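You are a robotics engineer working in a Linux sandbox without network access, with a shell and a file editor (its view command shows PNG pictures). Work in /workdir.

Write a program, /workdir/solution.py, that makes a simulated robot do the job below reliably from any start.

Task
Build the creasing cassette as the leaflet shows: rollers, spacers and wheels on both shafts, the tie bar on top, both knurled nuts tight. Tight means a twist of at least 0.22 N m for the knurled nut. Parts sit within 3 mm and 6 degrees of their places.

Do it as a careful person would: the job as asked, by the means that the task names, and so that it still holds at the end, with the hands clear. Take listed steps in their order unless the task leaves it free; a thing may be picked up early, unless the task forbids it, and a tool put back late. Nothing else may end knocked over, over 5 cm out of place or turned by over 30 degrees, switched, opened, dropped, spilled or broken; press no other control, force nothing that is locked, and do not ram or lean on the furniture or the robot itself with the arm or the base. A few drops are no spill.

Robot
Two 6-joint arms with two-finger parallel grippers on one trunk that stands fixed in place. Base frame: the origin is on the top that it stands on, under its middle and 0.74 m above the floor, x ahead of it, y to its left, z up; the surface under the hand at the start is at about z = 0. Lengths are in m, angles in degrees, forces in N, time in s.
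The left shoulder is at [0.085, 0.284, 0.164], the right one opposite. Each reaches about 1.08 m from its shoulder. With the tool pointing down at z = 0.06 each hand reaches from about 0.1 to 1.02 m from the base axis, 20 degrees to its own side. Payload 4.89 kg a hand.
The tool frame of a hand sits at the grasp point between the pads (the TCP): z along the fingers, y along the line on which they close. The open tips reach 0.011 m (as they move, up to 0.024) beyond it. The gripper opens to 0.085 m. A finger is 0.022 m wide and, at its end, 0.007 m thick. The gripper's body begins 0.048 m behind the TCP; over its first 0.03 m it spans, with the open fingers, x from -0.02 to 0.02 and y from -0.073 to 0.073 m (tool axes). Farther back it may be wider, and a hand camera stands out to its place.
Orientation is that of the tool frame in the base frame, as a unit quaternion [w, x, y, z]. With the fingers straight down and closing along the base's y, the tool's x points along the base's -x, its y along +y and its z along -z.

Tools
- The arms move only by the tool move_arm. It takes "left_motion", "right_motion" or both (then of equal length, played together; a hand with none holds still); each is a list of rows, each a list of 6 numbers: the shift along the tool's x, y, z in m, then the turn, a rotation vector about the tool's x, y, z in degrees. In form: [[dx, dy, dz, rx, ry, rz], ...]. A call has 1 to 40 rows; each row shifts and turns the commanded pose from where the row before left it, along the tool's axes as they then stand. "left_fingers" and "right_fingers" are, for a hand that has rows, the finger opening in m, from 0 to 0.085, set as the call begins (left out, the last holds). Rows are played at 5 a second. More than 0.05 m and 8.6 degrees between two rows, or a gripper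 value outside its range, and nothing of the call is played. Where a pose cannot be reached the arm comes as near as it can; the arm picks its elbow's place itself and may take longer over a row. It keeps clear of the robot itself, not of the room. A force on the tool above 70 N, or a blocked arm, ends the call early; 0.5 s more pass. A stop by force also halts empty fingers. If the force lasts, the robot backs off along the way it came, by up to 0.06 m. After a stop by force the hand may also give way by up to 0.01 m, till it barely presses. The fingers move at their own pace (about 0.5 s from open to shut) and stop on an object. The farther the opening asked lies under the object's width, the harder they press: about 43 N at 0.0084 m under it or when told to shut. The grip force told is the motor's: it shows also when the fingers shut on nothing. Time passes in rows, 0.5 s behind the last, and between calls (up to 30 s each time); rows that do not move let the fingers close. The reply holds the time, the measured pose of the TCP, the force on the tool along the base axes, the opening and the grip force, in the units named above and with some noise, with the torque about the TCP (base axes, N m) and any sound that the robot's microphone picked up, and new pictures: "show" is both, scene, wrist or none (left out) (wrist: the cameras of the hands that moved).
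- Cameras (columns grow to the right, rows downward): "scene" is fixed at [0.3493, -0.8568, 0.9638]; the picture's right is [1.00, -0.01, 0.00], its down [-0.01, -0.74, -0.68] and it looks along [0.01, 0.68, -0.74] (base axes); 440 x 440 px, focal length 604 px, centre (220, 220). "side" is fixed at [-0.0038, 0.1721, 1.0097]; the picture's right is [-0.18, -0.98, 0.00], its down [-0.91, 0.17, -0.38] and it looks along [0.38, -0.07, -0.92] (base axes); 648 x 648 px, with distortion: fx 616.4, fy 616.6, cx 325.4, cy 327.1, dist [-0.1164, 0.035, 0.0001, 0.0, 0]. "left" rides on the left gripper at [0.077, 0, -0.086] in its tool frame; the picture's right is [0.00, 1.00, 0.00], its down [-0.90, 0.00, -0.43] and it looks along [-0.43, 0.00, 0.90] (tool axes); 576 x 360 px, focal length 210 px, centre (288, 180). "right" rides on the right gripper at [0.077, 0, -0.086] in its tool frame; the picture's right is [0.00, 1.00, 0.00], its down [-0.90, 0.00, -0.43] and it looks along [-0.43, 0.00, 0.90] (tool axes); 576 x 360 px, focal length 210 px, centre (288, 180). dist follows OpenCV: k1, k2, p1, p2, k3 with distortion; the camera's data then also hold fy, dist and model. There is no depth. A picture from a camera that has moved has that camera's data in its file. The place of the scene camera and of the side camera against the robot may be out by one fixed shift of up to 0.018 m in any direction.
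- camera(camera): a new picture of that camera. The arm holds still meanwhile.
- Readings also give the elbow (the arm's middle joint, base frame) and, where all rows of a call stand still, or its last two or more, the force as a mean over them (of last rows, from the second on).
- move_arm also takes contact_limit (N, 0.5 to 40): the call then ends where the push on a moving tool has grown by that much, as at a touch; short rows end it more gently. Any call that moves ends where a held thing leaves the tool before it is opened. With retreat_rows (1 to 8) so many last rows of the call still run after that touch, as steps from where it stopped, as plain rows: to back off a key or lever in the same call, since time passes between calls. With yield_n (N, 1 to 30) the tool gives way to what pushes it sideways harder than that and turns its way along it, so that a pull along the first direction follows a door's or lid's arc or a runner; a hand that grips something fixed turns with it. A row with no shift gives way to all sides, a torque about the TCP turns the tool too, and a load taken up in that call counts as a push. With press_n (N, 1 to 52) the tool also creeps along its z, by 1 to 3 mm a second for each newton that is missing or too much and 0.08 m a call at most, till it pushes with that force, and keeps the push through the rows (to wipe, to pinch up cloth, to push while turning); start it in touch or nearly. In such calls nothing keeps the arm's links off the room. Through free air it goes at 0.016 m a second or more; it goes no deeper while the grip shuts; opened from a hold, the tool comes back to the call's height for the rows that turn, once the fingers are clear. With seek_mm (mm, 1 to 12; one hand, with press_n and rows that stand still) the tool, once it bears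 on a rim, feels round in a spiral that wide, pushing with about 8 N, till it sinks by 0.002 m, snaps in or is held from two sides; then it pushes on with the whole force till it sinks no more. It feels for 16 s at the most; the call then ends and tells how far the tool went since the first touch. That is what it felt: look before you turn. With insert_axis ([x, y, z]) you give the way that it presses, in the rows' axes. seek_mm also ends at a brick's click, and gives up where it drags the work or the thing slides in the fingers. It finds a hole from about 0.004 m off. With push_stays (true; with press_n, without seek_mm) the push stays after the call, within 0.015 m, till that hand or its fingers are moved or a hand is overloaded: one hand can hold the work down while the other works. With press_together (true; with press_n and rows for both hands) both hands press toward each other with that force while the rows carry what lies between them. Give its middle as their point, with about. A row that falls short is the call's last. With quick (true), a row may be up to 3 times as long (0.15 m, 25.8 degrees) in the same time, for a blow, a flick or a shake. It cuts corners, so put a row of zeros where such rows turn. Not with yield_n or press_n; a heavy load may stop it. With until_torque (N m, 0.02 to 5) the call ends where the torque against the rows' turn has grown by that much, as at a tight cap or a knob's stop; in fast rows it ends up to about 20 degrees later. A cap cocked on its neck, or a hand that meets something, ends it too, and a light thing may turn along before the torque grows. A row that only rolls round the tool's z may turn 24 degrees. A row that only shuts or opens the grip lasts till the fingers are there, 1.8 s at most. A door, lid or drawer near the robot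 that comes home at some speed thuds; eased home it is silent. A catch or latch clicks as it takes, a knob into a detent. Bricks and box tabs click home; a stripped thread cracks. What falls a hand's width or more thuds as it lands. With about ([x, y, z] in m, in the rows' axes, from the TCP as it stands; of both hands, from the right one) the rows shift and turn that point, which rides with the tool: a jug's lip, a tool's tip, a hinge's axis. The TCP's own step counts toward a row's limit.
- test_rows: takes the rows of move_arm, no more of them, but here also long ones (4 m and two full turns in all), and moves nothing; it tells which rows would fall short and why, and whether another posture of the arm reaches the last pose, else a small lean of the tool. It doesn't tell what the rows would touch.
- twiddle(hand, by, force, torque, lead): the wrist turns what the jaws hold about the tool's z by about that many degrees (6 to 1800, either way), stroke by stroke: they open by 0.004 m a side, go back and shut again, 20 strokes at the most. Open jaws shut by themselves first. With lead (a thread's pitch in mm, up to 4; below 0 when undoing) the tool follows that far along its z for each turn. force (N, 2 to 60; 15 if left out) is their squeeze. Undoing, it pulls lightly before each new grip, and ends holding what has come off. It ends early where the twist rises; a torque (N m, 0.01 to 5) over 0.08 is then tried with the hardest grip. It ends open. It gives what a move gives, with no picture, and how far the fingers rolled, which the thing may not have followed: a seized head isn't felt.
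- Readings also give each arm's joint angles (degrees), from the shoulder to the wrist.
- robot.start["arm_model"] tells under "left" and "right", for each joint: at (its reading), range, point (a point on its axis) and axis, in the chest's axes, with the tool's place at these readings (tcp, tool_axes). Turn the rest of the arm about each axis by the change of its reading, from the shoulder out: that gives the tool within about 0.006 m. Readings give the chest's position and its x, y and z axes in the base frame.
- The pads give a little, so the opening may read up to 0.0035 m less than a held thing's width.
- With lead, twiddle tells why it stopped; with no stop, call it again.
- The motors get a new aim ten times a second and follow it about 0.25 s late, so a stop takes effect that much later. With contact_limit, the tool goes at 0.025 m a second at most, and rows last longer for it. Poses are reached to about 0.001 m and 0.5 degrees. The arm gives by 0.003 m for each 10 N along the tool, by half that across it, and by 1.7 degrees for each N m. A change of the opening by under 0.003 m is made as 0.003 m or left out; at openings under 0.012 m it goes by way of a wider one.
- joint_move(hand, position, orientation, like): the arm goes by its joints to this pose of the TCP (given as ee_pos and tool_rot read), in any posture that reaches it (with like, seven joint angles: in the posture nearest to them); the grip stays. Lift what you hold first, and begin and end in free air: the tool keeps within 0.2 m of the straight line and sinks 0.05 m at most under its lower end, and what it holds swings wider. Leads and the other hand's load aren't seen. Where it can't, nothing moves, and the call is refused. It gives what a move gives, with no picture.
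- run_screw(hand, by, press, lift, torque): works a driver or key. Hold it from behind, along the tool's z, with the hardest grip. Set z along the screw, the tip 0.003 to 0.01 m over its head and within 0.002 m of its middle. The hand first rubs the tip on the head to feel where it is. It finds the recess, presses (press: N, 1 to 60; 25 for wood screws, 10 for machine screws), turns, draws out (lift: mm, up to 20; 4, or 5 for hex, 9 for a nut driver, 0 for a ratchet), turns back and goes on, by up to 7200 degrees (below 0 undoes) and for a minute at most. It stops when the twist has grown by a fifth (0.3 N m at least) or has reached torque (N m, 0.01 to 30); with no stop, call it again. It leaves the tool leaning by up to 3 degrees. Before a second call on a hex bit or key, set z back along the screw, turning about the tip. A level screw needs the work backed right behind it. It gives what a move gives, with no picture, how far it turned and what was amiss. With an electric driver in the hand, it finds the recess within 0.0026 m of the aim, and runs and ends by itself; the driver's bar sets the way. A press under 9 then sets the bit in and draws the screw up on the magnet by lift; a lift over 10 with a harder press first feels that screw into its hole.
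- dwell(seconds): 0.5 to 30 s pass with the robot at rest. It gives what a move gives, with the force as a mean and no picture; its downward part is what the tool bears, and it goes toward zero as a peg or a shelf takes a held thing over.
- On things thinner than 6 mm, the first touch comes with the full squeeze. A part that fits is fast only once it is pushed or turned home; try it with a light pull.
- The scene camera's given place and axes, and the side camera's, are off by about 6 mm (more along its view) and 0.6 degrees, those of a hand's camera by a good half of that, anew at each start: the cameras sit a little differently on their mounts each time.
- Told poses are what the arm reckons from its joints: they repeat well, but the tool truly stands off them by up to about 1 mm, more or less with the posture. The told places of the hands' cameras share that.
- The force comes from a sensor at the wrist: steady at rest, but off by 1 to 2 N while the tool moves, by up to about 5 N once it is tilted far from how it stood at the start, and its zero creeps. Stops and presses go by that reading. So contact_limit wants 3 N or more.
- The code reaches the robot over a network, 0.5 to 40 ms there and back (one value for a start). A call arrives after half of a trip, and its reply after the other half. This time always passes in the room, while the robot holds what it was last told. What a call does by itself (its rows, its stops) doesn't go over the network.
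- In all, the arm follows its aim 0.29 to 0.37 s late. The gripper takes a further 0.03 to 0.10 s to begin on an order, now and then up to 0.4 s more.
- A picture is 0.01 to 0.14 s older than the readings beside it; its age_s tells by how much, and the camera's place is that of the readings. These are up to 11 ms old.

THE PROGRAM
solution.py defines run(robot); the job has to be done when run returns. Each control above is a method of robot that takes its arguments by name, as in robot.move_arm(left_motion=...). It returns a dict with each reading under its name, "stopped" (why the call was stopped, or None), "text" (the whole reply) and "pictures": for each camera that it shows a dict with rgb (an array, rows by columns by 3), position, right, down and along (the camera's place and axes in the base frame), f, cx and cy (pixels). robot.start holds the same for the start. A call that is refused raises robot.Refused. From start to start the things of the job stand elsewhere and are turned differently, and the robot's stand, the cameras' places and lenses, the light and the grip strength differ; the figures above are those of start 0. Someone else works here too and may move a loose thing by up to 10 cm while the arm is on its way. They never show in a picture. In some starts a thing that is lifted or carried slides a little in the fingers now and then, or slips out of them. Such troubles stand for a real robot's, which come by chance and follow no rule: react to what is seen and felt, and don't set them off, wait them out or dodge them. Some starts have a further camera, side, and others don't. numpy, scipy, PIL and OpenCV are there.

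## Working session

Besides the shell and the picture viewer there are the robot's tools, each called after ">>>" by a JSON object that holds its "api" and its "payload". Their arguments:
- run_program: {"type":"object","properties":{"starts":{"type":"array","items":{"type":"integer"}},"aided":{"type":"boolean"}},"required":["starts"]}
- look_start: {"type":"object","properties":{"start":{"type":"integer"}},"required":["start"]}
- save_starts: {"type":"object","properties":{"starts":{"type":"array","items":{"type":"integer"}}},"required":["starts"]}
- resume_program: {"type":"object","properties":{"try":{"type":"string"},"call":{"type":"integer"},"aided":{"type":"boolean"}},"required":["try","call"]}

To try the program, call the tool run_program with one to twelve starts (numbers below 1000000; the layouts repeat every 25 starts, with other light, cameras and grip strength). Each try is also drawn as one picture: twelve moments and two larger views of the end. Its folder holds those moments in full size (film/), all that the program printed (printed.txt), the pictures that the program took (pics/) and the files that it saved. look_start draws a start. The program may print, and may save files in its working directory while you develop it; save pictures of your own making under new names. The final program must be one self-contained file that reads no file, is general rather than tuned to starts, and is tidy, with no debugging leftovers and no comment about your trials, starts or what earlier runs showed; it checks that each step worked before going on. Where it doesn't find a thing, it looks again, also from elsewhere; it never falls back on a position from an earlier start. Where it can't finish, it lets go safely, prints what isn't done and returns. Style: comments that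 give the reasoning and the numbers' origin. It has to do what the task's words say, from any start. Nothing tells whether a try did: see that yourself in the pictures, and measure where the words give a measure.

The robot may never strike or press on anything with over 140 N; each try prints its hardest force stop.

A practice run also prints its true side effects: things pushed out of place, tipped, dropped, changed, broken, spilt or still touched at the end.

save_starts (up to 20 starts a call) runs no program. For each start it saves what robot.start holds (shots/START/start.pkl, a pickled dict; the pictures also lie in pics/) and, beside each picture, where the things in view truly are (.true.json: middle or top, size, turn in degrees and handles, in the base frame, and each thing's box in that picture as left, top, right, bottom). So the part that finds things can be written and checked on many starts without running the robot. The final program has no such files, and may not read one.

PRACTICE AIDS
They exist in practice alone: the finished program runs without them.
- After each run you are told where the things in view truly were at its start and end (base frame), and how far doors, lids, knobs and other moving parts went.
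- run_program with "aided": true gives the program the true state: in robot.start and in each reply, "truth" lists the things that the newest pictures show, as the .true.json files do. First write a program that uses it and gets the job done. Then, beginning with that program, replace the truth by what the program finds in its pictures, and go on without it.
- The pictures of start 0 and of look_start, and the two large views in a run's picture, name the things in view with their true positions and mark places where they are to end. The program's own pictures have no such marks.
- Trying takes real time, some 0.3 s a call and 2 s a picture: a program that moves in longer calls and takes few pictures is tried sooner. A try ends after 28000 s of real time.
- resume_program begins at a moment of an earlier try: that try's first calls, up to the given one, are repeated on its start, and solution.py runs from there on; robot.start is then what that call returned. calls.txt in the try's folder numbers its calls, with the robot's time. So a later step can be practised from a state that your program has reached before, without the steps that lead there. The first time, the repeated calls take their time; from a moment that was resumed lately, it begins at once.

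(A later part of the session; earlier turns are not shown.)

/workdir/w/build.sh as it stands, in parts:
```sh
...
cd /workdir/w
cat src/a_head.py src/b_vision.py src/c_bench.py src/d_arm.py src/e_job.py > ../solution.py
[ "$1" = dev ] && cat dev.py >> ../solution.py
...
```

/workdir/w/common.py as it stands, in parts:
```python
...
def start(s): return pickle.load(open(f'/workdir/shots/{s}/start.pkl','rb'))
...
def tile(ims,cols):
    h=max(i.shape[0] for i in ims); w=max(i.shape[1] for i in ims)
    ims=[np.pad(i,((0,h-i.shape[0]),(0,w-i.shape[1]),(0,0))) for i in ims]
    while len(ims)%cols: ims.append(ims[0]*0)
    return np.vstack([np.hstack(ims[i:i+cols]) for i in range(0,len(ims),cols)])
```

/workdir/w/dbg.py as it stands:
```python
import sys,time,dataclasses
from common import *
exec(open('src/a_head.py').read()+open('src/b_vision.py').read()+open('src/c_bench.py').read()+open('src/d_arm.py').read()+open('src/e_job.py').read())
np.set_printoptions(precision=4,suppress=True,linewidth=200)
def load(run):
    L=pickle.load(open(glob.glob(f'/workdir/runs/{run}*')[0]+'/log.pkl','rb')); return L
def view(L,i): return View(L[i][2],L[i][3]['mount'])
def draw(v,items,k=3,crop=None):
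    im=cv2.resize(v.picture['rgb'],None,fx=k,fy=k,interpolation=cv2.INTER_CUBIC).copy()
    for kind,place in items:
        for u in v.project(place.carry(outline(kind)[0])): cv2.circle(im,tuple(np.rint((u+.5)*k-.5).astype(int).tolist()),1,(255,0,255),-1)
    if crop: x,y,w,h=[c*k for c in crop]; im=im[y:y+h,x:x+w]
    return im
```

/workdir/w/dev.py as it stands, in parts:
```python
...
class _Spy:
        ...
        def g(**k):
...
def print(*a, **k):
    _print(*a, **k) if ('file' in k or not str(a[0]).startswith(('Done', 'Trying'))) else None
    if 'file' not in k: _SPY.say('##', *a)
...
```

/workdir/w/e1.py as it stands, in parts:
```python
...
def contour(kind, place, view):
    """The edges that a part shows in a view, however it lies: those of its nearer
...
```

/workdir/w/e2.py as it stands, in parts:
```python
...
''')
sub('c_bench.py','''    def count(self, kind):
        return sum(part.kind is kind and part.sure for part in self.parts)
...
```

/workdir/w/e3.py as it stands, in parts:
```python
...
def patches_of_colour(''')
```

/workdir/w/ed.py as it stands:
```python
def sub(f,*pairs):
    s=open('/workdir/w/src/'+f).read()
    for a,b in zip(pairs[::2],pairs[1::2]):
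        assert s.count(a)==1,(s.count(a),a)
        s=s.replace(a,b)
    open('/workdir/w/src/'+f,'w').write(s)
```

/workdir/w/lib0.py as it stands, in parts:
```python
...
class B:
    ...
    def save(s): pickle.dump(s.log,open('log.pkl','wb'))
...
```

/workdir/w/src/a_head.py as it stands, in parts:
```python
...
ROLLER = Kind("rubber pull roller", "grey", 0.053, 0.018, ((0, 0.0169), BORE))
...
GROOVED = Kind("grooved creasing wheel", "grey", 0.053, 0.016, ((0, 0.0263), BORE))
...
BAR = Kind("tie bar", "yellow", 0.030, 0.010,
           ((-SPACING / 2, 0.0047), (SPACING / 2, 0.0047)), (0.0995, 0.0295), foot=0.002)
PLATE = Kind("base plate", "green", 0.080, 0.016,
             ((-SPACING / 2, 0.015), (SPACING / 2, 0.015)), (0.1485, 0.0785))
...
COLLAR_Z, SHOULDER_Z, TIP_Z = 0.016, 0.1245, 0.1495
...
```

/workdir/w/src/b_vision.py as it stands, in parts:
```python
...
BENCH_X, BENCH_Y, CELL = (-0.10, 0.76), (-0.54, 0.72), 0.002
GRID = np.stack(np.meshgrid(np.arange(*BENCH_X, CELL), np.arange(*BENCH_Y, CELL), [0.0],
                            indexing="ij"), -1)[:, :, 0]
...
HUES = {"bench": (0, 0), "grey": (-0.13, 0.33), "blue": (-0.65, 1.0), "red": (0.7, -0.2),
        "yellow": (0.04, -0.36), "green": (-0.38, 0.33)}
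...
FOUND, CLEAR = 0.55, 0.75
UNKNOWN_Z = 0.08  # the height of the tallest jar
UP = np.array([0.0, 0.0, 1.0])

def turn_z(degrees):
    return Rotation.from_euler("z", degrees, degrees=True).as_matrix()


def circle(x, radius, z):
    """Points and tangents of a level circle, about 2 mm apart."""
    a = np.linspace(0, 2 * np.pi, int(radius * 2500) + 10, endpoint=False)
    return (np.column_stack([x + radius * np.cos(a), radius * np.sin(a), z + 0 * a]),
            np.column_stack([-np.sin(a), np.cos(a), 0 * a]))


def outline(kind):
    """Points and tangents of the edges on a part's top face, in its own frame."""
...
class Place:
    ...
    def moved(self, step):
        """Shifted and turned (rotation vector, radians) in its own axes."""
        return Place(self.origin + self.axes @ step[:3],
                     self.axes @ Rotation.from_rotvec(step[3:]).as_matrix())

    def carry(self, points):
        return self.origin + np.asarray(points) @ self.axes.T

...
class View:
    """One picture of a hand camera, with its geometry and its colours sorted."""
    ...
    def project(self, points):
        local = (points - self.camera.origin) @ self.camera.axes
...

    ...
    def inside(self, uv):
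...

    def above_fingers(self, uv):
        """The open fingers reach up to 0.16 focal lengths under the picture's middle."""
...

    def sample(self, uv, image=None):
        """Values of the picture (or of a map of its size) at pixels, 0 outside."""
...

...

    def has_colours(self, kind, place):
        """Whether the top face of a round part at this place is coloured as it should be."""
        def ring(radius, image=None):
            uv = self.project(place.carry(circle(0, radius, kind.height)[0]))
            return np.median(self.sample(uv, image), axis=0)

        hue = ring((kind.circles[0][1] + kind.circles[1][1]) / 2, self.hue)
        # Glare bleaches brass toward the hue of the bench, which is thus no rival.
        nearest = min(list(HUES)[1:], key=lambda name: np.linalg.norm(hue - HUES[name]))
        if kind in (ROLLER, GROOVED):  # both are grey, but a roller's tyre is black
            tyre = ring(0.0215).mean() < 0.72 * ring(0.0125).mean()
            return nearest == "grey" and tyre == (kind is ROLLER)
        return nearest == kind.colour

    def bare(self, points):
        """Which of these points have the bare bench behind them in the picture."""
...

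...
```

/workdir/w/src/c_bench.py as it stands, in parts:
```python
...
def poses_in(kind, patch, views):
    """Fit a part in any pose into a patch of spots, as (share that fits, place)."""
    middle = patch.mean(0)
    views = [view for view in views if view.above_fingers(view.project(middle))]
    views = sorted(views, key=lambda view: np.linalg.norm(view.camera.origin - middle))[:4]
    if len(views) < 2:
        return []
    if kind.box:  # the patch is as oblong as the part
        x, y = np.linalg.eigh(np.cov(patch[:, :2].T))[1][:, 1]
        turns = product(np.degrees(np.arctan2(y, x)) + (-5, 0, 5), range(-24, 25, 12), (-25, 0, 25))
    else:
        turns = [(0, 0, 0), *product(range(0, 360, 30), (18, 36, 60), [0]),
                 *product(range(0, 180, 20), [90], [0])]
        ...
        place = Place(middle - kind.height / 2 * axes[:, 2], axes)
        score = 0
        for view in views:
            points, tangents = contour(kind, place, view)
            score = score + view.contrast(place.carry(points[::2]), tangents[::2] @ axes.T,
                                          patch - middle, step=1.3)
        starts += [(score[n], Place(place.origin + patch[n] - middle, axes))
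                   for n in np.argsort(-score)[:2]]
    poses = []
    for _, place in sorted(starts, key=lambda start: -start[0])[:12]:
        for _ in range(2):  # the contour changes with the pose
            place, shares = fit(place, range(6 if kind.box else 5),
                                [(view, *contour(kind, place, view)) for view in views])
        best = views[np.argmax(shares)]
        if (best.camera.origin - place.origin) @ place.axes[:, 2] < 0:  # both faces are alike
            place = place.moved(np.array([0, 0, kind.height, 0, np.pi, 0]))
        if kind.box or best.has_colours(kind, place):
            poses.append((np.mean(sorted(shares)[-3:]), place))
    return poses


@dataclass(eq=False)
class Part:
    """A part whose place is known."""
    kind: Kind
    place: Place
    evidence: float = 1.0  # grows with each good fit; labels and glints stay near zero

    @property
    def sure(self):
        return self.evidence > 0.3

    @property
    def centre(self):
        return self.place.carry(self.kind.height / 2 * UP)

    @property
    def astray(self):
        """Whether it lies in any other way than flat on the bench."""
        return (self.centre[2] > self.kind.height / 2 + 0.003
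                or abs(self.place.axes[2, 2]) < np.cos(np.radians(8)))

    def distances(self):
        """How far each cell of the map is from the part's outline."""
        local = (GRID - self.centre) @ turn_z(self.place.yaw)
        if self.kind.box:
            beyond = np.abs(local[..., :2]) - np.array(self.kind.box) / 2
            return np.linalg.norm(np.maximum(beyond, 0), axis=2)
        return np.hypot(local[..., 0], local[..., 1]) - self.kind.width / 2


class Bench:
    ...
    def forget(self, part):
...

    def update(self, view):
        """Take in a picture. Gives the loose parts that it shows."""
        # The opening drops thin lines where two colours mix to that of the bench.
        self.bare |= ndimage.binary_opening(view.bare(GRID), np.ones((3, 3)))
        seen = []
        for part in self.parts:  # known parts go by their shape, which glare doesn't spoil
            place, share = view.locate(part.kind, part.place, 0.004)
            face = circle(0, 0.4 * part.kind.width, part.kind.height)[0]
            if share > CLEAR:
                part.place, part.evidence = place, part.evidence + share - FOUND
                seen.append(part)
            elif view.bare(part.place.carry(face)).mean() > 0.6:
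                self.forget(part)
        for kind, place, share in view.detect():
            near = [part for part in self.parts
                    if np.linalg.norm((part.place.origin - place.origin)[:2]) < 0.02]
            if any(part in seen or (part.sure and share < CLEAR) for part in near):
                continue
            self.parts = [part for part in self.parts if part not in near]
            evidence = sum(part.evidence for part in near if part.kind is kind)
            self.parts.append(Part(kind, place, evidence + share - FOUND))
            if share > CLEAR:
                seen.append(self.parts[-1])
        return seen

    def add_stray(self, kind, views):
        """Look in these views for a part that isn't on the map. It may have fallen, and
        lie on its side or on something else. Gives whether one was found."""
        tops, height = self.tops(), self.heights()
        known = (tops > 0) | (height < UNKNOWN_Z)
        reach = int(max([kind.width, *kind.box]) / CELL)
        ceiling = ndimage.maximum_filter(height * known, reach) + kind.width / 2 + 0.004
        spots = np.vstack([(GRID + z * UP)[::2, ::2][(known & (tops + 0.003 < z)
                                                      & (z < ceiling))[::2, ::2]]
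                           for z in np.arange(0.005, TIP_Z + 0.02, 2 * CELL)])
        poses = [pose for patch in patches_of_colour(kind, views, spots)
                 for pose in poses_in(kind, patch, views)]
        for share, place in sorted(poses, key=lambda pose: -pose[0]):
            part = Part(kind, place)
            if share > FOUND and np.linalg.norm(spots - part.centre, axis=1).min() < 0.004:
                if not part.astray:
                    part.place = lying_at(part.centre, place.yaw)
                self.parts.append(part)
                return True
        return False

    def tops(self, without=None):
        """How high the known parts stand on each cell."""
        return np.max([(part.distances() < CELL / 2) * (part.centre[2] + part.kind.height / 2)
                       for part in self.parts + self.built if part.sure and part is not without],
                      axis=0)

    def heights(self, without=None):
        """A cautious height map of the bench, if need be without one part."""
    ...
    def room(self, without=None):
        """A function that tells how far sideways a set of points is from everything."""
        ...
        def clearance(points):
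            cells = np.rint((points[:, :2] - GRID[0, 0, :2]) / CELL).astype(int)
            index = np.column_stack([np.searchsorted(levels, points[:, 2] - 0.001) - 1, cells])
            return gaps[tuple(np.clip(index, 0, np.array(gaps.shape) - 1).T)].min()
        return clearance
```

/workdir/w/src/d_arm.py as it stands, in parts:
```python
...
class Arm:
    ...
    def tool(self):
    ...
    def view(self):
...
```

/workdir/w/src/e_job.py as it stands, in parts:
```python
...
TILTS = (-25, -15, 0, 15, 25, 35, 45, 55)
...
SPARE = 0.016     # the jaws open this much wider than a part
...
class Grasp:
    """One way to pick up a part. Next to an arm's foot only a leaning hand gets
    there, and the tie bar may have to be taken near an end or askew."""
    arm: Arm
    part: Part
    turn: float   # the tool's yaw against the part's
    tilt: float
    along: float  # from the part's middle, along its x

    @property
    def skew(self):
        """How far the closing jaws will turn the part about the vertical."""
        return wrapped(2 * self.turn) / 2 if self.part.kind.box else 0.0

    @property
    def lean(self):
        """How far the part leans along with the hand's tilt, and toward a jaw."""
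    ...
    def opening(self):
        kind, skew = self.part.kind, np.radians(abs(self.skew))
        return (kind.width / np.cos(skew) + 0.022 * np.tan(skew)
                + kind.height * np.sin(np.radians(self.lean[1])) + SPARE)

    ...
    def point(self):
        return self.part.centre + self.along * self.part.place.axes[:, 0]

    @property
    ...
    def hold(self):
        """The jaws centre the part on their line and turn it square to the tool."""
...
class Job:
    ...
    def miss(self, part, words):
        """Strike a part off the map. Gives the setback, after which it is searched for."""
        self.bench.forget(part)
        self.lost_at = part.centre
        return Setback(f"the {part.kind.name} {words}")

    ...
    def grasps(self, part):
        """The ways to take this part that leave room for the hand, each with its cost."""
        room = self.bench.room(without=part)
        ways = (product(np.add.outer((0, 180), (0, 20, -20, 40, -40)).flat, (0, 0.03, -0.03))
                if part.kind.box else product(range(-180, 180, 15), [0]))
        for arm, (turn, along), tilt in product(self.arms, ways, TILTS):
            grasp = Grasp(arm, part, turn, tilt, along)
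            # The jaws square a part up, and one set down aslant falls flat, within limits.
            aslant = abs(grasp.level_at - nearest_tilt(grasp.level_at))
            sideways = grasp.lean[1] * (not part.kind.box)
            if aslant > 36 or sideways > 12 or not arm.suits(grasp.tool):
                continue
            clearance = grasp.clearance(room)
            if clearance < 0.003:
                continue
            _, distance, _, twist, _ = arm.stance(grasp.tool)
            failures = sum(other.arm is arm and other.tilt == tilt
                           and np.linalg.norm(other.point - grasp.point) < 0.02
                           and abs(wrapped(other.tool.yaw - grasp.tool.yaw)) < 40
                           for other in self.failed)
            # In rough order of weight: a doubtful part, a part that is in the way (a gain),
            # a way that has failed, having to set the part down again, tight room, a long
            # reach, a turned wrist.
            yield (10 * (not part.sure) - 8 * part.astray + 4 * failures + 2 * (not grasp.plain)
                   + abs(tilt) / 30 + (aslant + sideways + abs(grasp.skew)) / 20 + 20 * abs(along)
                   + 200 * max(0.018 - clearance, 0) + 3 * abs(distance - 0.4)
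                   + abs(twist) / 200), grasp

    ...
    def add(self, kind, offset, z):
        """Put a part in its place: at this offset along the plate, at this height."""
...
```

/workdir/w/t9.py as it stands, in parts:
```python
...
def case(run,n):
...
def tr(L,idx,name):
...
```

```bash
cd /workdir/w; cp -r src src_025; python3 - <<'E'
from ed import sub
sub('b_vision.py',
'''@dataclass
class Place:''','''def body(kind):
    """Points well inside a part, in its own frame."""
    rim = outline(kind)[0] * (0.85, 0.7, 0) if kind.box else circle(0, 0.4 * kind.width, 0)[0]
    return np.vstack([rim + share * kind.height * UP for share in (0.25, 0.75)])


@dataclass
class Place:''')
sub('c_bench.py',
'''        best = views[np.argmax(shares)]
        if (best.camera.origin - place.origin) @ place.axes[:, 2] < 0:  # both faces are alike
            place = place.moved(np.array([0, 0, kind.height, 0, np.pi, 0]))
        if kind.box or best.has_colours(kind, place):
            poses.append((np.mean(sorted(shares)[-3:]), place))
''','''        best = views[np.argmax(shares)]
        if (best.camera.origin - place.origin) @ place.axes[:, 2] < 0:  # both faces are alike
            place = place.moved(np.array([0, 0, kind.height, 0, np.pi, 0]))
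        see_through = np.mean([view.bare(place.carry(body(kind))).mean() for view in views])
        if see_through < 0.2 and (kind not in (ROLLER, GROOVED) or best.has_colours(kind, place)):
            poses.append((np.mean(sorted(shares)[-3:]), place))
''',
'''            if share > FOUND and np.linalg.norm(spots - part.centre, axis=1).min() < 0.004:
''','''            inside = place.carry(body(kind))
            sunk = np.mean(inside[:, 2] < tops[cells_of(inside)])  # into the bench or a known part
            if share > FOUND and sunk < 0.1:
''',
'''            cells = np.rint((points[:, :2] - GRID[0, 0, :2]) / CELL).astype(int)
            index = np.column_stack([np.searchsorted(levels, points[:, 2] - 0.001) - 1, cells])
            return gaps[tuple(np.clip(index, 0, np.array(gaps.shape) - 1).T)].min()
''','''            level = np.maximum(np.searchsorted(levels, points[:, 2] - 0.001) - 1, 0)
            return gaps[(level, *cells_of(points))].min()
''')
sub('b_vision.py','''def turn_z(degrees):''','''def cells_of(points):
    """The rows and the columns of the map under these points."""
    cells = np.rint((points[:, :2] - GRID[0, 0, :2]) / CELL).astype(int)
    return tuple(np.clip(cells, 0, np.array(GRID.shape[:2]) - 1).T)


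def turn_z(degrees):''')
E
cat > t12.py <<'E'
from t9 import *
import sys
for run in sys.argv[1:]:
    S=pickle.load(open(f'/workdir/runs/{run}/strays.pkl','rb'))
    prev=None
    for n in range(len(S)):
        if len(S[n]['views'])>12 and n+1<len(S) and S[n+1]['views'][0]==S[n]['views'][0]: continue
        b,k,vs,idx,L=case(run,n)
        known=[p for p in b.parts+b.built if p.kind is k and p.sure]
        T=[(tuple(map(float,c)),x.get('tilt')) for c,x in tr(L,idx,k.name).items() if all(np.linalg.norm(np.array(c)-p.centre)>0.008 for p in known)]
        t=time.time(); r=b.add_stray(k,vs); p=b.parts[-1] if r else None
        err=min([np.linalg.norm(np.array(c)-p.centre) for c,_ in T]+[9]) if p else None
        print(run[4:],n,k.name[:12],len(vs),'truth',T,'->',p and (p.centre.round(3),round(np.degrees(np.arccos(min(1,abs(p.place.axes[2,2])))))), '' if err is None else 'ok' if err<0.004 else f'BAD {err:.3f}',f'{time.time()-t:.0f}s',flush=True)
E
(python3 t12.py 025_start3 025_start7 025_start11 025_start13 > o1.txt 2>&1 &  python3 t12.py 025_start4 025_start12 > o2.txt 2>&1; wait); cat o1.txt o2.txt
```

```text
start3 0 rubber pull  2 truth [((0.153, 0.138, 0.009), 180)] -> (array([0.152, 0.139, 0.009]), 0) ok 6s
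start3 1 long spacer 4 truth [((0.377, 0.204, 0.015), 90)] -> (array([0.377, 0.204, 0.014]), 89) ok 1s
start3 2 long spacer 5 truth [((0.377, 0.204, 0.015), 90)] -> (array([0.377, 0.205, 0.013]), 87) ok 1s
start3 3 long spacer 10 truth [((0.377, 0.204, 0.015), 90)] -> (array([0.377, 0.205, 0.013]), 87) ok 1s
start3 6 long spacer 25 truth [((0.377, 0.204, 0.015), 90)] -> (array([0.377, 0.204, 0.014]), 87) ok 2s
start3 7 ribbed creas 4 truth [((0.253, -0.377, 0.008), 0)] -> (array([ 0.252, -0.377,  0.008]), 0) ok 2s
start3 8 short spacer 6 truth [] -> None  3s
start3 9 ribbed creas 6 truth [((0.362, -0.03, 0.011), 6)] -> (array([ 0.362, -0.029,  0.011]), 7) ok 4s
start3 10 tie bar 4 truth [((0.389, 0.272, 0.005), 0)] -> None  1s
start3 11 knurled nut 6 truth [((0.178, -0.361, 0.008), 180)] -> (array([ 0.177, -0.361,  0.006]), 16) ok 5s
start3 12 knurled nut 6 truth [((0.189, -0.178, 0.008), 0)] -> (array([ 0.188, -0.177,  0.008]), 0) ok 5s
start7 0 rubber pull  3 truth [((0.482, -0.173, 0.02), 28)] -> (array([ 0.482, -0.173,  0.021]), 26) ok 7s
start7 1 long spacer 2 truth [((0.5, 0.435, 0.013), 0)] -> (array([0.499, 0.435, 0.013]), 0) ok 1s
start7 2 long spacer 6 truth [((0.375, 0.118, 0.047), 0)] -> None  2s
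start7 3 long spacer 3 truth [((0.35, 0.289, 0.015), 90), ((0.375, 0.118, 0.047), 0)] -> (array([0.375, 0.117, 0.047]), 3) ok 1s
start7 4 long spacer 2 truth [((0.35, 0.289, 0.015), 90)] -> None  1s
start7 5 long spacer 2 truth [((0.35, 0.289, 0.015), 90)] -> None  1s
start7 6 long spacer 7 truth [((0.35, 0.289, 0.015), 90)] -> None  1s
start7 7 long spacer 12 truth [((0.35, 0.289, 0.015), 90)] -> (array([0.351, 0.289, 0.014]), 89) ok 2s
start7 9 long spacer 22 truth [((0.35, 0.289, 0.015), 90)] -> (array([0.35 , 0.289, 0.014]), 88) ok 2s
start7 10 long spacer 5 truth [((0.35, 0.289, 0.015), 90)] -> None  0s
start7 11 long spacer 10 truth [((0.35, 0.289, 0.015), 90)] -> None  1s
start7 13 long spacer 20 truth [((0.35, 0.289, 0.015), 90)] -> (array([0.351, 0.289, 0.014]), 86) ok 2s
start11 0 rubber pull  5 truth [((0.323, -0.002, 0.017), 18)] -> (array([ 0.323, -0.002,  0.017]), 18) ok 26s
start11 1 long spacer 6 truth [((0.375, 0.118, 0.047), 0)] -> (array([0.375, 0.118, 0.047]), 1) ok 2s
start11 2 long spacer 6 truth [((0.359, 0.359, 0.015), 90)] -> (array([0.36 , 0.359, 0.015]), 89) ok 1s
start11 3 long spacer 7 truth [((0.359, 0.359, 0.015), 90)] -> (array([0.36 , 0.359, 0.015]), 89) ok 2s
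start11 4 long spacer 6 truth [((0.359, 0.359, 0.015), 90)] -> (array([0.359, 0.36 , 0.015]), 88) ok 1s
start11 5 grooved crea 4 truth [] -> (array([0.385, 0.4  , 0.008]), 0) BAD 9.000 13s
start11 6 rubber pull  3 truth [((0.505, 0.111, 0.015), 14)] -> (array([0.506, 0.111, 0.015]), 14) ok 14s
start11 7 knurled nut 6 truth [((0.234, -0.276, 0.008), 0)] -> (array([-0.009, -0.041,  0.029]), 88) BAD 0.339 4s
start13 0 rubber pull  6 truth [((0.314, 0.23, 0.021), 30)] -> (array([0.314, 0.23 , 0.021]), 30) ok 12s
start13 1 ribbed creas 6 truth [((0.375, 0.118, 0.068), 0)] -> (array([0.375, 0.118, 0.068]), 1) ok 3s
start13 2 short spacer 3 truth [((0.338, 0.088, 0.021), 0)] -> (array([0.338, 0.088, 0.021]), 1) ok 1s
start4 0 rubber pull  6 truth [((0.129, 0.117, 0.017), 19)] -> (array([0.129, 0.117, 0.017]), 17) ok 11s
start4 1 rubber pull  6 truth [((0.238, 0.208, 0.009), 0)] -> (array([0.238, 0.208, 0.009]), 0) ok 10s
start4 2 rubber pull  6 truth [((0.174, 0.242, 0.027), 90)] -> None  12s
start4 3 rubber pull  8 truth [((0.174, 0.242, 0.027), 90)] -> None  18s
start4 4 grooved crea 3 truth [] -> (array([0.374, 0.061, 0.068]), 1) BAD 9.000 13s
start4 5 short spacer 3 truth [] -> (array([0.389, 0.086, 0.083]), 1) BAD 9.000 2s
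start12 0 long spacer 4 truth [((0.414, 0.202, 0.015), 90)] -> (array([0.413, 0.202, 0.015]), 89) ok 2s
start12 1 long spacer 5 truth [((0.414, 0.202, 0.015), 90)] -> (array([0.414, 0.202, 0.013]), 88) ok 2s
start12 2 long spacer 10 truth [((0.414, 0.202, 0.015), 90)] -> (array([0.414, 0.202, 0.013]), 88) ok 1s
start12 5 long spacer 25 truth [((0.414, 0.202, 0.015), 90)] -> (array([0.414, 0.202, 0.013]), 87) ok 3s
start12 6 long spacer 5 truth [((0.414, 0.202, 0.015), 90)] -> None  0s
start12 7 long spacer 10 truth [((0.414, 0.202, 0.015), 90)] -> (array([0.413, 0.202, 0.015]), 89) ok 2s
start12 9 long spacer 20 truth [((0.414, 0.202, 0.015), 90)] -> (array([0.413, 0.202, 0.015]), 90) ok 2s
start12 10 long spacer 2 truth [] -> (array([0.412, 0.39 , 0.013]), 0) BAD 9.000 1s
start12 11 grooved crea 4 truth [] -> (array([ 0.199, -0.312,  0.008]), 0) BAD 9.000 5s
start12 12 ribbed creas 4 truth [((0.452, 0.135, 0.008), 0)] -> (array([0.452, 0.135, 0.008]), 0) ok 3s
start12 13 rubber pull  6 truth [((0.663, 0.511, -0.713), 90)] -> None  28s
start12 14 rubber pull  9 truth [((0.663, 0.511, -0.713), 90)] -> None  40s
start12 15 rubber pull  5 truth [((0.663, 0.511, -0.713), 90)] -> None  11s
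start12 16 rubber pull  5 truth [((0.663, 0.511, -0.713), 90)] -> None  11s
start12 17 rubber pull  10 truth [((0.663, 0.511, -0.713), 90)] -> None  17s
start12 20 rubber pull  25 truth [((0.663, 0.511, -0.713), 90)] -> None  46s
start12 21 rubber pull  5 truth [((0.663, 0.511, -0.713), 90)] -> None  8s
start12 22 rubber pull  10 truth [((0.663, 0.511, -0.713), 90)] -> None  21s
start12 24 rubber pull  20 truth [((0.663, 0.511, -0.713), 90)] -> None  46s
```

```bash
cd /workdir/w; cat > t10.py <<'E'
from t9 import *
def spots_of(b,k):
    tops, height = b.tops(), b.heights()
    known = (tops > 0) | (height < UNKNOWN_Z)
    reach = int(max([k.width, *k.box]) / CELL)
    ceiling = ndimage.maximum_filter(height * known, reach) + k.width / 2 + 0.004
    return np.vstack([(GRID + z * UP)[::2, ::2][(known & (tops + 0.003 < z) & (z < ceiling))[::2, ::2]] for z in np.arange(0.005, TIP_Z + 0.02, 2 * CELL)])
ims=[]
for run,n,c in (('025_start4',2,(0.174,0.242,0.027)),('025_start11',7,(0.234,-0.276,0.008)),('025_start3',10,(0.389,0.272,0.005))):
    b,k,vs,idx,L=case(run,n)
    c=np.array(c)
    for v,i in zip(vs,idx):
        u=v.project(c)
        if not v.above_fingers(u): print(run,i,'not in view',u); continue
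        x,y=int(u[0])-45,int(u[1])-45
        im=np.pad(v.picture['rgb'],((50,50),(50,50),(0,0)))[y+50:y+140,x+50:x+140]
        im=cv2.resize(im,None,fx=2,fy=2,interpolation=cv2.INTER_CUBIC).copy(); cv2.putText(im,f'{run[4:]} {i}',(2,12),0,.45,(0,0,0)); ims.append(im)
    print(run,n,[(p.kind.name[:6],p.centre.round(3)) for p in b.parts if np.linalg.norm(p.centre-c)<0.07])
    for p in patches_of_colour(k,vs,spots_of(b,k)):
        ps=sorted(poses_in(k,p,vs),key=lambda x:-x[0])
        if len(p)>40: print('  patch',len(p),p.mean(0),[(round(float(s),2),Part(k,pl).centre.round(3),round(float(pl.axes[2,2]),2)) for s,pl in ps[:2]])
save('v',tile(ims,7))
E
python3 t10.py
```

```text
025_start4 2 [('ribbed', array([0.154, 0.283, 0.008]))]
  patch 4871 [-0.0452 -0.0279  0.0184] []
  patch 654 [0.1154 0.3485 0.0208] []
  patch 682 [0.1725 0.2427 0.0245] []
  patch 1622 [0.3657 0.115  0.0556] [(0.6, array([0.375, 0.121, 0.034]), 0.77), (0.59, array([0.376, 0.122, 0.033]), 0.8)]
  patch 866 [0.3823 0.1273 0.1088] []
  patch 93 [0.3739 0.1748 0.0127] []
  patch 931 [0.4605 0.1765 0.0273] []
  patch 2208 [0.5865 0.2697 0.0167] []
  patch 130 [0.6006 0.5409 0.0187] []
  patch 77 [0.7228 0.3781 0.0227] []
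025_start11 102 not in view [394.2471  -2.3062]
025_start11 106 not in view [157.0077  -0.8225]
025_start11 7 []
  patch 2256 [-0.0487  0.013   0.0112] [(0.62, array([-0.009, -0.041,  0.029]), -0.04), (0.58, array([-0.01 , -0.04 ,  0.029]), -0.03)]
  patch 194 [ 0.2331 -0.2761  0.0111] []
  patch 103 [ 0.3    -0.5061  0.0125] [(0.47, array([ 0.289, -0.517,  0.005]), -0.82), (0.43, array([ 0.292, -0.519,  0.004]), -0.79)]
  patch 263 [ 0.3594 -0.407   0.0107] [(0.33, array([ 0.354, -0.408,  0.001]), -0.65), (0.32, array([ 0.34 , -0.409,  0.012]), -0.08)]
  patch 148 [ 0.429  -0.5076  0.0117] [(0.49, array([ 0.446, -0.521,  0.002]), -0.79), (0.47, array([ 0.421, -0.523,  0.   ]), -0.8)]
  patch 69 [ 0.4662 -0.4312  0.011 ] []
  patch 64 [ 0.4791 -0.5069  0.0119] [(0.35, array([ 0.463, -0.511,  0.012]), 0.59), (0.32, array([ 0.468, -0.512,  0.011]), 0.59)]
  patch 596 [ 0.5904 -0.5065  0.012 ] [(0.37, array([ 0.55 , -0.515,  0.006]), 0.59), (0.36, array([ 0.541, -0.515,  0.007]), 0.59)]
  patch 130 [ 0.6292 -0.3451  0.0114] []
  patch 458 [ 0.7314 -0.4885  0.012 ] [(0.48, array([ 0.699, -0.517,  0.004]), 0.59), (0.46, array([ 0.696, -0.516,  0.004]), 0.59)]
025_start3 10 []
  patch 231 [0.3522 0.2636 0.0104] []
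  patch 475 [0.418  0.2795 0.0107] [(0.34, array([0.391, 0.281, 0.001]), 0.98)]
```

View /workdir/w/v.png

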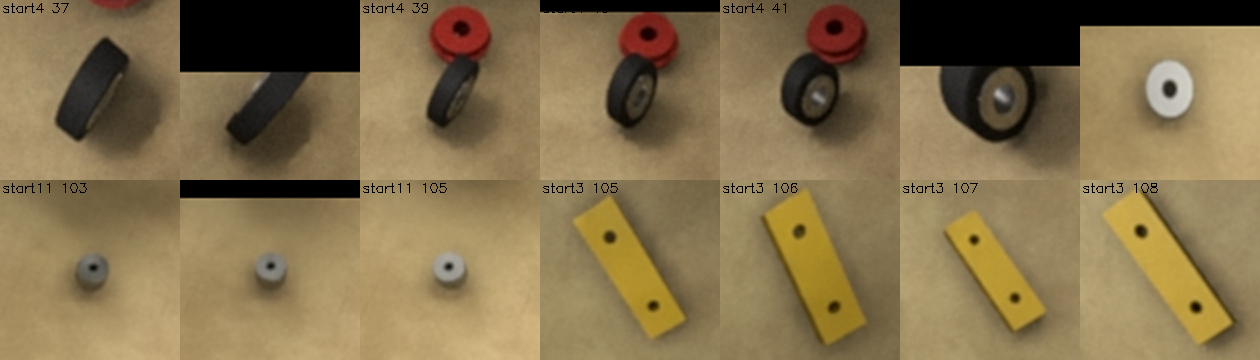

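```bash
cd /workdir/w; python3 - <<'E'
from ed import sub
sub('b_vision.py',
'''    def has_colours(self, kind, place):
        """Whether the top face of a round part at this place is coloured as it should be."""
        def ring(radius, image=None):
            uv = self.project(place.carry(circle(0, radius, kind.height)[0]))
            return np.median(self.sample(uv, image), axis=0)

        hue = ring((kind.circles[0][1] + kind.circles[1][1]) / 2, self.hue)
        # Glare bleaches brass toward the hue of the bench, which is thus no rival.
        nearest = min(list(HUES)[1:], key=lambda name: np.linalg.norm(hue - HUES[name]))
        if kind in (ROLLER, GROOVED):  # both are grey, but a roller's tyre is black
            tyre = ring(0.0215).mean() < 0.72 * ring(0.0125).mean()
            return nearest == "grey" and tyre == (kind is ROLLER)
        return nearest == kind.colour
''','''    def ring(self, kind, place, radius, image=None):
        """The median of the picture (or of a map of its size) on a circle of a top face."""
        uv = self.project(place.carry(circle(0, radius, kind.height)[0]))
        return np.median(self.sample(uv, image), axis=0)

    def shows_twin(self, kind, place):
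        """Rollers and grooved wheels are alike in size and hue, but a roller's tyre is
        black. Gives whether the part at this place is the other one of the two."""
        tyre, hub = (self.ring(kind, place, radius).mean() for radius in (0.0215, 0.0125))
        return kind is (GROOVED if tyre < 0.72 * hub else ROLLER)

    def has_colours(self, kind, place):
        """Whether the top face of a round part at this place is coloured as it should be."""
        hue = self.ring(kind, place, (kind.circles[0][1] + kind.circles[1][1]) / 2, self.hue)
        # Glare bleaches brass toward the hue of the bench, which is thus no rival.
        nearest = min(list(HUES)[1:], key=lambda name: np.linalg.norm(hue - HUES[name]))
        return nearest == kind.colour and not self.shows_twin(kind, place)
''')
sub('c_bench.py',
'''        best = views[np.argmax(shares)]
        if (best.camera.origin - place.origin) @ place.axes[:, 2] < 0:  # both faces are alike
            place = place.moved(np.array([0, 0, kind.height, 0, np.pi, 0]))
        see_through = np.mean([view.bare(place.carry(body(kind))).mean() for view in views])
        if see_through < 0.2 and (kind not in (ROLLER, GROOVED) or best.has_colours(kind, place)):
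''','''        facing = [(view.camera.origin - middle) @ place.axes[:, 2] for view in views]
        best = np.argmax(np.abs(facing) * shares)
        if facing[best] < 0:  # both faces are alike, so call the visible one the top
            place = place.moved(np.array([0, 0, kind.height, 0, np.pi, 0]))
        if not views[best].shows_twin(kind, place):
''',
'''            sunk = np.mean(inside[:, 2] < tops[cells_of(inside)])  # into the bench or a known part
            if share > FOUND and sunk < 0.1:
''','''            cells = cells_of(inside)
            if share > FOUND and np.mean(known[cells] & (tops[cells] < inside[:, 2])) > 0.9:
''')
E
sed -i 's/len(S\[n\]\[.views.\])>12 and/len(S[n]["views"])>7 and/' t12.py
(python3 t12.py 025_start3 025_start7 025_start11 025_start13 > o1.txt 2>&1 &  python3 t12.py 025_start4 025_start12 > o2.txt 2>&1; wait); cat o1.txt o2.txt | grep -v " ok "
```

```text
start3 8 short spacer 6 truth [] -> (array([0.374, 0.062, 0.082]), 2) BAD 9.000 3s
start3 10 tie bar 4 truth [((0.389, 0.272, 0.005), 0)] -> None  2s
start7 2 long spacer 6 truth [((0.375, 0.118, 0.047), 0)] -> None  2s
start7 4 long spacer 2 truth [((0.35, 0.289, 0.015), 90)] -> None  1s
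start7 5 long spacer 2 truth [((0.35, 0.289, 0.015), 90)] -> None  1s
start7 6 long spacer 7 truth [((0.35, 0.289, 0.015), 90)] -> None  1s
start7 10 long spacer 5 truth [((0.35, 0.289, 0.015), 90)] -> None  0s
start11 5 grooved crea 4 truth [] -> (array([0.385, 0.4  , 0.008]), 0) BAD 9.000 14s
start4 2 rubber pull  6 truth [((0.174, 0.242, 0.027), 90)] -> None  13s
start4 3 rubber pull  8 truth [((0.174, 0.242, 0.027), 90)] -> None  19s
start4 4 grooved crea 3 truth [] -> (array([0.374, 0.061, 0.068]), 1) BAD 9.000 13s
start4 5 short spacer 3 truth [] -> (array([0.389, 0.086, 0.083]), 1) BAD 9.000 3s
start12 6 long spacer 5 truth [((0.414, 0.202, 0.015), 90)] -> None  0s
start12 10 long spacer 2 truth [] -> (array([0.412, 0.39 , 0.013]), 0) BAD 9.000 1s
start12 11 grooved crea 4 truth [] -> (array([ 0.199, -0.312,  0.008]), 0) BAD 9.000 5s
start12 13 rubber pull  6 truth [((0.663, 0.511, -0.713), 90)] -> None  29s
start12 14 rubber pull  9 truth [((0.663, 0.511, -0.713), 90)] -> None  41s
start12 15 rubber pull  5 truth [((0.663, 0.511, -0.713), 90)] -> None  11s
start12 16 rubber pull  5 truth [((0.663, 0.511, -0.713), 90)] -> None  11s
start12 20 rubber pull  25 truth [((0.663, 0.511, -0.713), 90)] -> None  46s
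start12 21 rubber pull  5 truth [((0.663, 0.511, -0.713), 90)] -> None  8s
start12 24 rubber pull  20 truth [((0.663, 0.511, -0.713), 90)] -> None  44s
```

```bash
cd /workdir/w; cat > t10.py <<'E'
from t9 import *
def spots_of(b,k):
    tops, height = b.tops(), b.heights()
    known = (tops > 0) | (height < UNKNOWN_Z)
    reach = int(max([k.width, *k.box]) / CELL)
    ceiling = ndimage.maximum_filter(height * known, reach) + k.width / 2 + 0.004
    return np.vstack([(GRID + z * UP)[::2, ::2][(known & (tops + 0.003 < z) & (z < ceiling))[::2, ::2]] for z in np.arange(0.005, TIP_Z + 0.02, 2 * CELL)])
ims=[]
View.shows_twin0=View.shows_twin
View.shows_twin=lambda *a:False
for run,n,c in (('025_start4',2,(0.174,0.242,0.027)),('025_start7',2,(0.375,0.118,0.047)),('025_start3',10,(0.389,0.272,0.005))):
    b,k,vs,idx,L=case(run,n)
    c=np.array(c)
    for p in patches_of_colour(k,vs,spots_of(b,k)):
        if np.linalg.norm(p.mean(0)-c)>0.05: continue
        ps=sorted(poses_in(k,p,vs),key=lambda x:-x[0])
        print('  patch',len(p),p.mean(0),[(round(float(s),2),Part(k,pl).centre.round(3),round(float(pl.axes[2,2]),2)) for s,pl in ps[:3]])
        pl=ps[0][1]
    for v,i in zip(vs,idx):
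        u=v.project(c)
        if not v.above_fingers(u): continue
        x,y=int(u[0])-45,int(u[1])-45; K=2
        im=np.pad(v.picture['rgb'],((50,50),(50,50),(0,0)))[y+50:y+140,x+50:x+140]
        im=cv2.resize(im,None,fx=K,fy=K,interpolation=cv2.INTER_CUBIC).copy()
        for q in v.project(pl.carry(contour(k,pl,v)[0])): cv2.circle(im,tuple(np.rint((q-(x,y)+.5)*K-.5).astype(int).tolist()),0,(255,0,255),-1)
        ims.append(im)
        if k is ROLLER: print(i,[v.ring(k,pl,r).mean().round() for r in (.0215,.0125)])
        if k is BAR: ims.append(cv2.resize((np.pad(v.labels,50)[y+50:y+140,x+50:x+140]*50).astype(np.uint8),None,fx=2,fy=2)[...,None].repeat(3,2))
save('v',tile(ims,7))
E
python3 t10.py
```

```text
  patch 682 [0.1725 0.2427 0.0245] [(0.53, array([0.176, 0.242, 0.026]), 0.05), (0.51, array([0.176, 0.243, 0.026]), 0.05), (0.42, array([0.189, 0.227, 0.024]), 0.04)]
37 [np.float32(56.0), np.float32(47.0)]
38 [np.float32(41.0), np.float32(42.0)]
39 [np.float32(56.0), np.float32(55.0)]
40 [np.float32(42.0), np.float32(49.0)]
41 [np.float32(35.0), np.float32(53.0)]
42 [np.float32(33.0), np.float32(70.0)]
  patch 712 [0.3766 0.1143 0.0557] [(0.48, array([0.375, 0.117, 0.041]), 0.07), (0.44, array([0.375, 0.118, 0.041]), -0.0), (0.44, array([0.375, 0.116, 0.035]), 0.16)]
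  patch 231 [0.3522 0.2636 0.0104] [(0.29, array([0.36 , 0.264, 0.007]), 0.82), (0.27, array([0.368, 0.268, 0.006]), 0.83), (0.27, array([0.359, 0.263, 0.009]), 0.81)]
  patch 475 [0.418  0.2795 0.0107] [(0.34, array([0.391, 0.281, 0.001]), 0.98), (0.33, array([0.389, 0.285, 0.008]), 0.84), (0.32, array([0.39 , 0.284, 0.006]), 0.93)]
```

View /workdir/w/v.png

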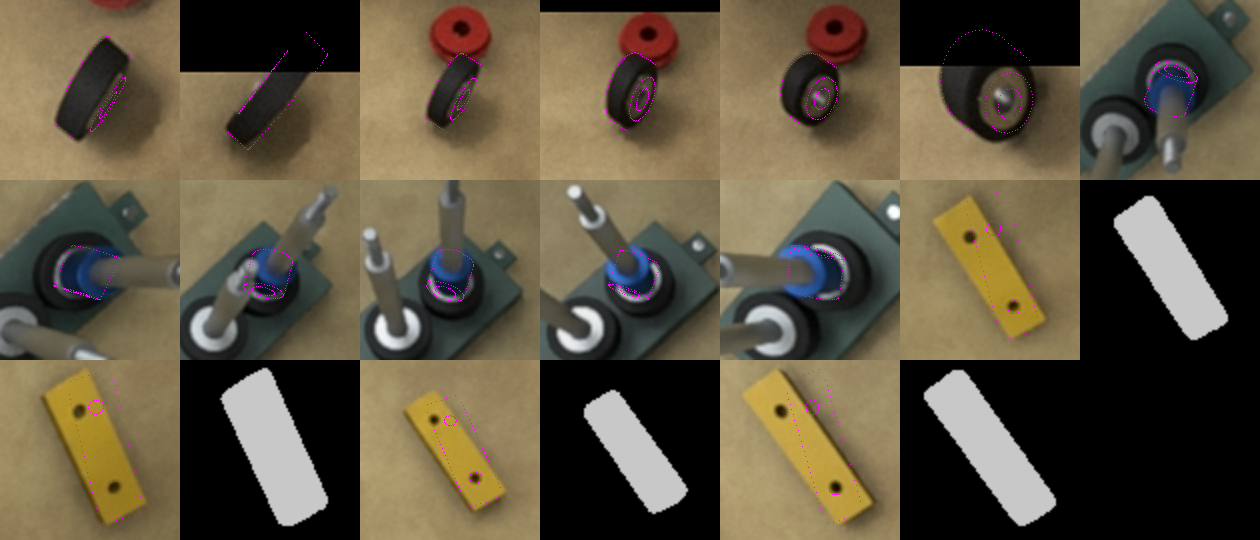

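```bash
cd /workdir/w; python3 - <<'E'
from ed import sub
sub('c_bench.py',
'''    views = [view for view in views if view.above_fingers(view.project(middle))]
''','''    extent = middle + circle(0, max([kind.width, *kind.box]) / 2, kind.width / 4)[0]
    views = [view for view in views if view.above_fingers(view.project(extent)).all()]
''',
'''        facing = [(view.camera.origin - middle) @ place.axes[:, 2] for view in views]
        best = np.argmax(np.abs(facing) * shares)
''','''        facing = sights @ place.axes[:, 2]
        best = np.argmax(np.abs(facing) * shares)
''',
'''    poses = []
    for _, place in sorted(starts''','''    poses = []
    sights = np.array([view.camera.origin - middle for view in views])
    sights /= np.linalg.norm(sights, axis=1, keepdims=True)
    for _, place in sorted(starts''',
'''    def update(self, view):''','''    def lift_off(self, part):
        """The part is in the fingers, which leaves its spot bare."""
        self.forget(part)
        self.bare |= part.distances() < 0.005

    def update(self, view):''')
sub('e_job.py','''        self.bench.forget(part)
        self.hold = grasp.hold()''','''        self.bench.lift_off(part)
        self.hold = grasp.hold()''')
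E
(python3 t12.py 025_start3 025_start7 025_start11 025_start13 > o1.txt 2>&1 &  python3 t12.py 025_start4 025_start12 > o2.txt 2>&1; wait); cat o1.txt o2.txt | grep -v " ok "
```

```text
start3 8 short spacer 6 truth [] -> (array([0.374, 0.062, 0.082]), 2) BAD 9.000 3s
start3 10 tie bar 4 truth [((0.389, 0.272, 0.005), 0)] -> None  1s
start7 2 long spacer 6 truth [((0.375, 0.118, 0.047), 0)] -> None  2s
start7 4 long spacer 2 truth [((0.35, 0.289, 0.015), 90)] -> None  0s
start7 5 long spacer 2 truth [((0.35, 0.289, 0.015), 90)] -> None  0s
start7 6 long spacer 7 truth [((0.35, 0.289, 0.015), 90)] -> None  0s
start7 10 long spacer 5 truth [((0.35, 0.289, 0.015), 90)] -> None  0s
start11 5 grooved crea 4 truth [] -> (array([0.385, 0.4  , 0.008]), 0) BAD 9.000 10s
start4 2 rubber pull  6 truth [((0.174, 0.242, 0.027), 90)] -> (array([0.171, 0.244, 0.023]), 84) BAD 0.005 5s
start4 4 grooved crea 3 truth [] -> (array([0.374, 0.061, 0.068]), 1) BAD 9.000 11s
start4 5 short spacer 3 truth [] -> (array([0.389, 0.086, 0.083]), 1) BAD 9.000 2s
start12 6 long spacer 5 truth [((0.414, 0.202, 0.015), 90)] -> None  1s
start12 10 long spacer 2 truth [] -> (array([0.412, 0.39 , 0.013]), 0) BAD 9.000 1s
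start12 11 grooved crea 4 truth [] -> None  3s
start12 13 rubber pull  6 truth [((0.663, 0.511, -0.713), 90)] -> None  23s
start12 14 rubber pull  9 truth [((0.663, 0.511, -0.713), 90)] -> None  22s
start12 15 rubber pull  5 truth [((0.663, 0.511, -0.713), 90)] -> None  7s
start12 16 rubber pull  5 truth [((0.663, 0.511, -0.713), 90)] -> None  7s
start12 20 rubber pull  25 truth [((0.663, 0.511, -0.713), 90)] -> None  31s
start12 21 rubber pull  5 truth [((0.663, 0.511, -0.713), 90)] -> None  4s
start12 24 rubber pull  20 truth [((0.663, 0.511, -0.713), 90)] -> None  35s
```

```bash
cd /workdir/w; cat > t13.py <<'E'
from t9 import *
import types
def job_for(s,b):
    r=types.SimpleNamespace(start=start(s)); j=Job(r); j.bench=b
    for a in j.arms: a.plate=b.built[0].place
    return j
if __name__=='__main__':
  for run,n,s in (('025_start13',2,13),('025_start4',5,4),('025_start4',2,4),('025_start3',1,3),('025_start11',2,11),('025_start7',7,7)):
    b,k,vs,idx,L=case(run,n)
    assert b.add_stray(k,vs); p=b.parts[-1]; j=job_for(s,b)
    o=sorted(j.grasps(p),key=lambda x:x[0]); room=b.room(p)
    print(run,p.centre,len(o),[(round(c,1),g.arm.hand,round(g.tool.yaw),g.tilt,round(g.level_at),round(float(g.clearance(room)),4)) for c,g in o[:4]])
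    if not o:
        h=b.heights(p); c=np.array(cells_of(p.centre[None]))[:,0]
        im=np.clip(h[c[0]-40:c[0]+40,c[1]-40:c[1]+40]/0.15*255,0,255).astype(np.uint8)
        save('v' if s==13 else 'v2',cv2.applyColorMap(cv2.resize(im,None,fx=5,fy=5,interpolation=cv2.INTER_NEAREST),cv2.COLORMAP_TURBO)[...,::-1])
E
python3 t13.py
```

```text
025_start13 [0.3385 0.0881 0.0212] 0 []
025_start4 [0.3889 0.0856 0.0831] 0 []
025_start4 [0.1711 0.2443 0.0234] 9 [(np.float64(-3.8), 'right', 1, -25, 59, 0.0563), (np.float64(-3.6), 'right', 1, -15, 69, 0.0612), (np.float64(-3.3), 'right', 1, 0, 84, 0.0688), (np.float64(-3.3), 'left', -179, -25, 71, 0.0232)]
025_start3 [0.3769 0.2038 0.0143] 6 [(np.float64(-2.5), 'left', -51, -15, 76, 0.01), (np.float64(-1.4), 'left', -51, -25, 66, 0.004), (np.float64(-1.3), 'right', -51, -15, 76, 0.01), (np.float64(-0.2), 'right', 129, 55, -36, 0.0108)]
025_start11 [0.3595 0.3592 0.0153] 11 [(np.float64(-1.7), 'left', 67, -25, 66, 0.0072), (np.float64(-1.6), 'left', -113, -25, 64, 0.0064), (np.float64(-1.5), 'right', 67, -25, 66, 0.0072), (np.float64(-1.4), 'left', -113, -15, 74, 0.0064)]
025_start7 [0.3505 0.2882 0.0141] 1 [(np.float64(-0.1), 'left', 84, 55, -35, 0.006)]
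```

View /workdir/w/v.png

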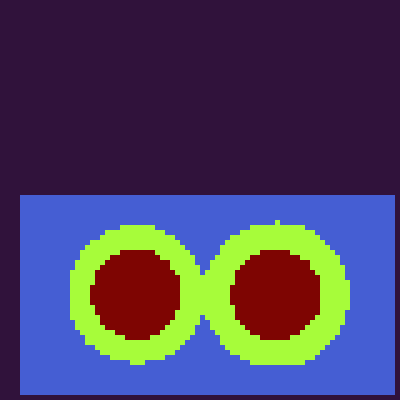

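```bash
cd /workdir/w; python3 - <<'E'
from ed import sub
sub('e_job.py',
'''    """One way to pick up a part. Next to an arm's foot only a leaning hand gets
    there, and the tie bar may have to be taken near an end or askew."""
''','''    """One way to pick up a part. Next to an arm's foot only a leaning hand gets there,
    and in a tight spot a part may have to be taken off its middle or askew."""
''',
'''    along: float  # from the part's middle, along its x
''','''    along: float  # from the part's middle: along the tie bar, else along the pads
    spare: float  # how much wider than the part the jaws open
''',
'''np.sin(np.radians(self.lean[1])) + SPARE)''','''np.sin(np.radians(self.lean[1])) + self.spare)''',
'''        return self.part.centre + self.along * self.part.place.axes[:, 0]
''','''        place = self.part.place
        axes = place.axes if self.part.kind.box else turn_z(place.yaw + self.turn)
        return self.part.centre + self.along * axes[:, 0]
''',
'''        ways = (product(np.add.outer((0, 180), (0, 20, -20, 40, -40)).flat, (0, 0.03, -0.03))
                if part.kind.box else product(range(-180, 180, 15), [0]))
        for arm, (turn, along), tilt in product(self.arms, ways, TILTS):
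            grasp = Grasp(arm, part, turn, tilt, along)
''','''        turns, alongs = range(-180, 180, 15), (0, 0.006, -0.006) if part.astray else [0]
        if part.kind.box:
            turns, alongs = np.add.outer((0, 180), (0, 20, -20, 40, -40)).flat, (0, 0.03, -0.03)
        for arm, turn, tilt, along, spare in product(self.arms, turns, TILTS, alongs,
                                                     (SPARE, SPARE / 2)):
            grasp = Grasp(arm, part, turn, tilt, along, spare)
''',
'''                   + abs(tilt) / 30 + (aslant + sideways + abs(grasp.skew)) / 20 + 20 * abs(along)
                   + 200 * max(0.018 - clearance, 0) + 3 * abs(distance - 0.4)
''','''                   + abs(tilt) / 30 + (aslant + sideways + abs(grasp.skew)) / 20 + 1.5 * bool(along)
                   + 200 * (max(0.018 - clearance, 0) + SPARE - spare) + 3 * abs(distance - 0.4)
''')
E
sed -i 's/round(g.level_at),/round(g.level_at),g.along,g.spare,/' t13.py; time python3 t13.py
```

```text
025_start13 [0.3385 0.0881 0.0212] 0 []
025_start4 [0.3889 0.0856 0.0831] 0 []
025_start4 [0.1711 0.2443 0.0234] 60 [(np.float64(-3.8), 'right', 1, -25, 59, 0, 0.016, 0.0563), (np.float64(-3.6), 'right', 1, -15, 69, 0, 0.016, 0.0612), (np.float64(-3.3), 'right', 1, 0, 84, 0, 0.016, 0.0688), (np.float64(-3.3), 'left', -179, -25, 71, 0, 0.016, 0.0232)]
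025_start3 [0.3769 0.2038 0.0143] 38 [(np.float64(-2.5), 'left', -51, -15, 76, 0, 0.016, 0.01), (np.float64(-2.2), 'left', -51, -15, 76, -0.006, 0.016, 0.016), (np.float64(-1.4), 'left', -51, -25, 66, 0, 0.016, 0.004), (np.float64(-1.3), 'right', -51, -15, 76, 0, 0.016, 0.01)]
025_start11 [0.3595 0.3592 0.0153] 66 [(np.float64(-1.7), 'left', 67, -25, 66, 0, 0.016, 0.0072), (np.float64(-1.6), 'left', -113, -25, 64, 0, 0.016, 0.0064), (np.float64(-1.5), 'right', 67, -25, 66, 0, 0.016, 0.0072), (np.float64(-1.4), 'left', -113, -15, 74, 0, 0.016, 0.0064)]
025_start7 [0.3505 0.2882 0.0141] 13 [(np.float64(-0.3), 'left', 84, -15, 75, -0.006, 0.016, 0.008), (np.float64(-0.1), 'left', 84, 55, -35, 0, 0.016, 0.006), (np.float64(-0.0), 'right', 84, -15, 75, -0.006, 0.016, 0.008), (np.float64(0.1), 'left', 84, 55, -35, -0.006, 0.016, 0.0124)]
real	0m20.986s
user	0m21.581s
sys	0m0.894s
```

```bash
cd /workdir/w; python3 - <<'E'
from ed import sub
sub('c_bench.py',
'''    def distances(self):''','''    @property
    def top(self):
        """The plate's height is that of its collars, which stand 0.002 proud of it."""
        return self.centre[2] + self.kind.height / 2 - 0.002 * (self.kind is PLATE)

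    def distances(self):''',
'''        return np.max([(part.distances() < CELL / 2) * (part.centre[2] + part.kind.height / 2)
                       for part in self.parts + self.built if part.sure and part is not without],
                      axis=0)
''','''        return np.max([(part.distances() < CELL / 2) * part.top for part in self.parts + self.built
                       if part.sure and part is not without], axis=0)
''')
E
sed -i "s/,('025_start4',2,4).*):$/):/" t13.py; time python3 t13.py
```

```text
025_start13 [0.3385 0.0881 0.0212] 0 []
025_start4 [0.3889 0.0856 0.0831] 0 []
real	0m7.479s
user	0m7.672s
sys	0m0.264s
```

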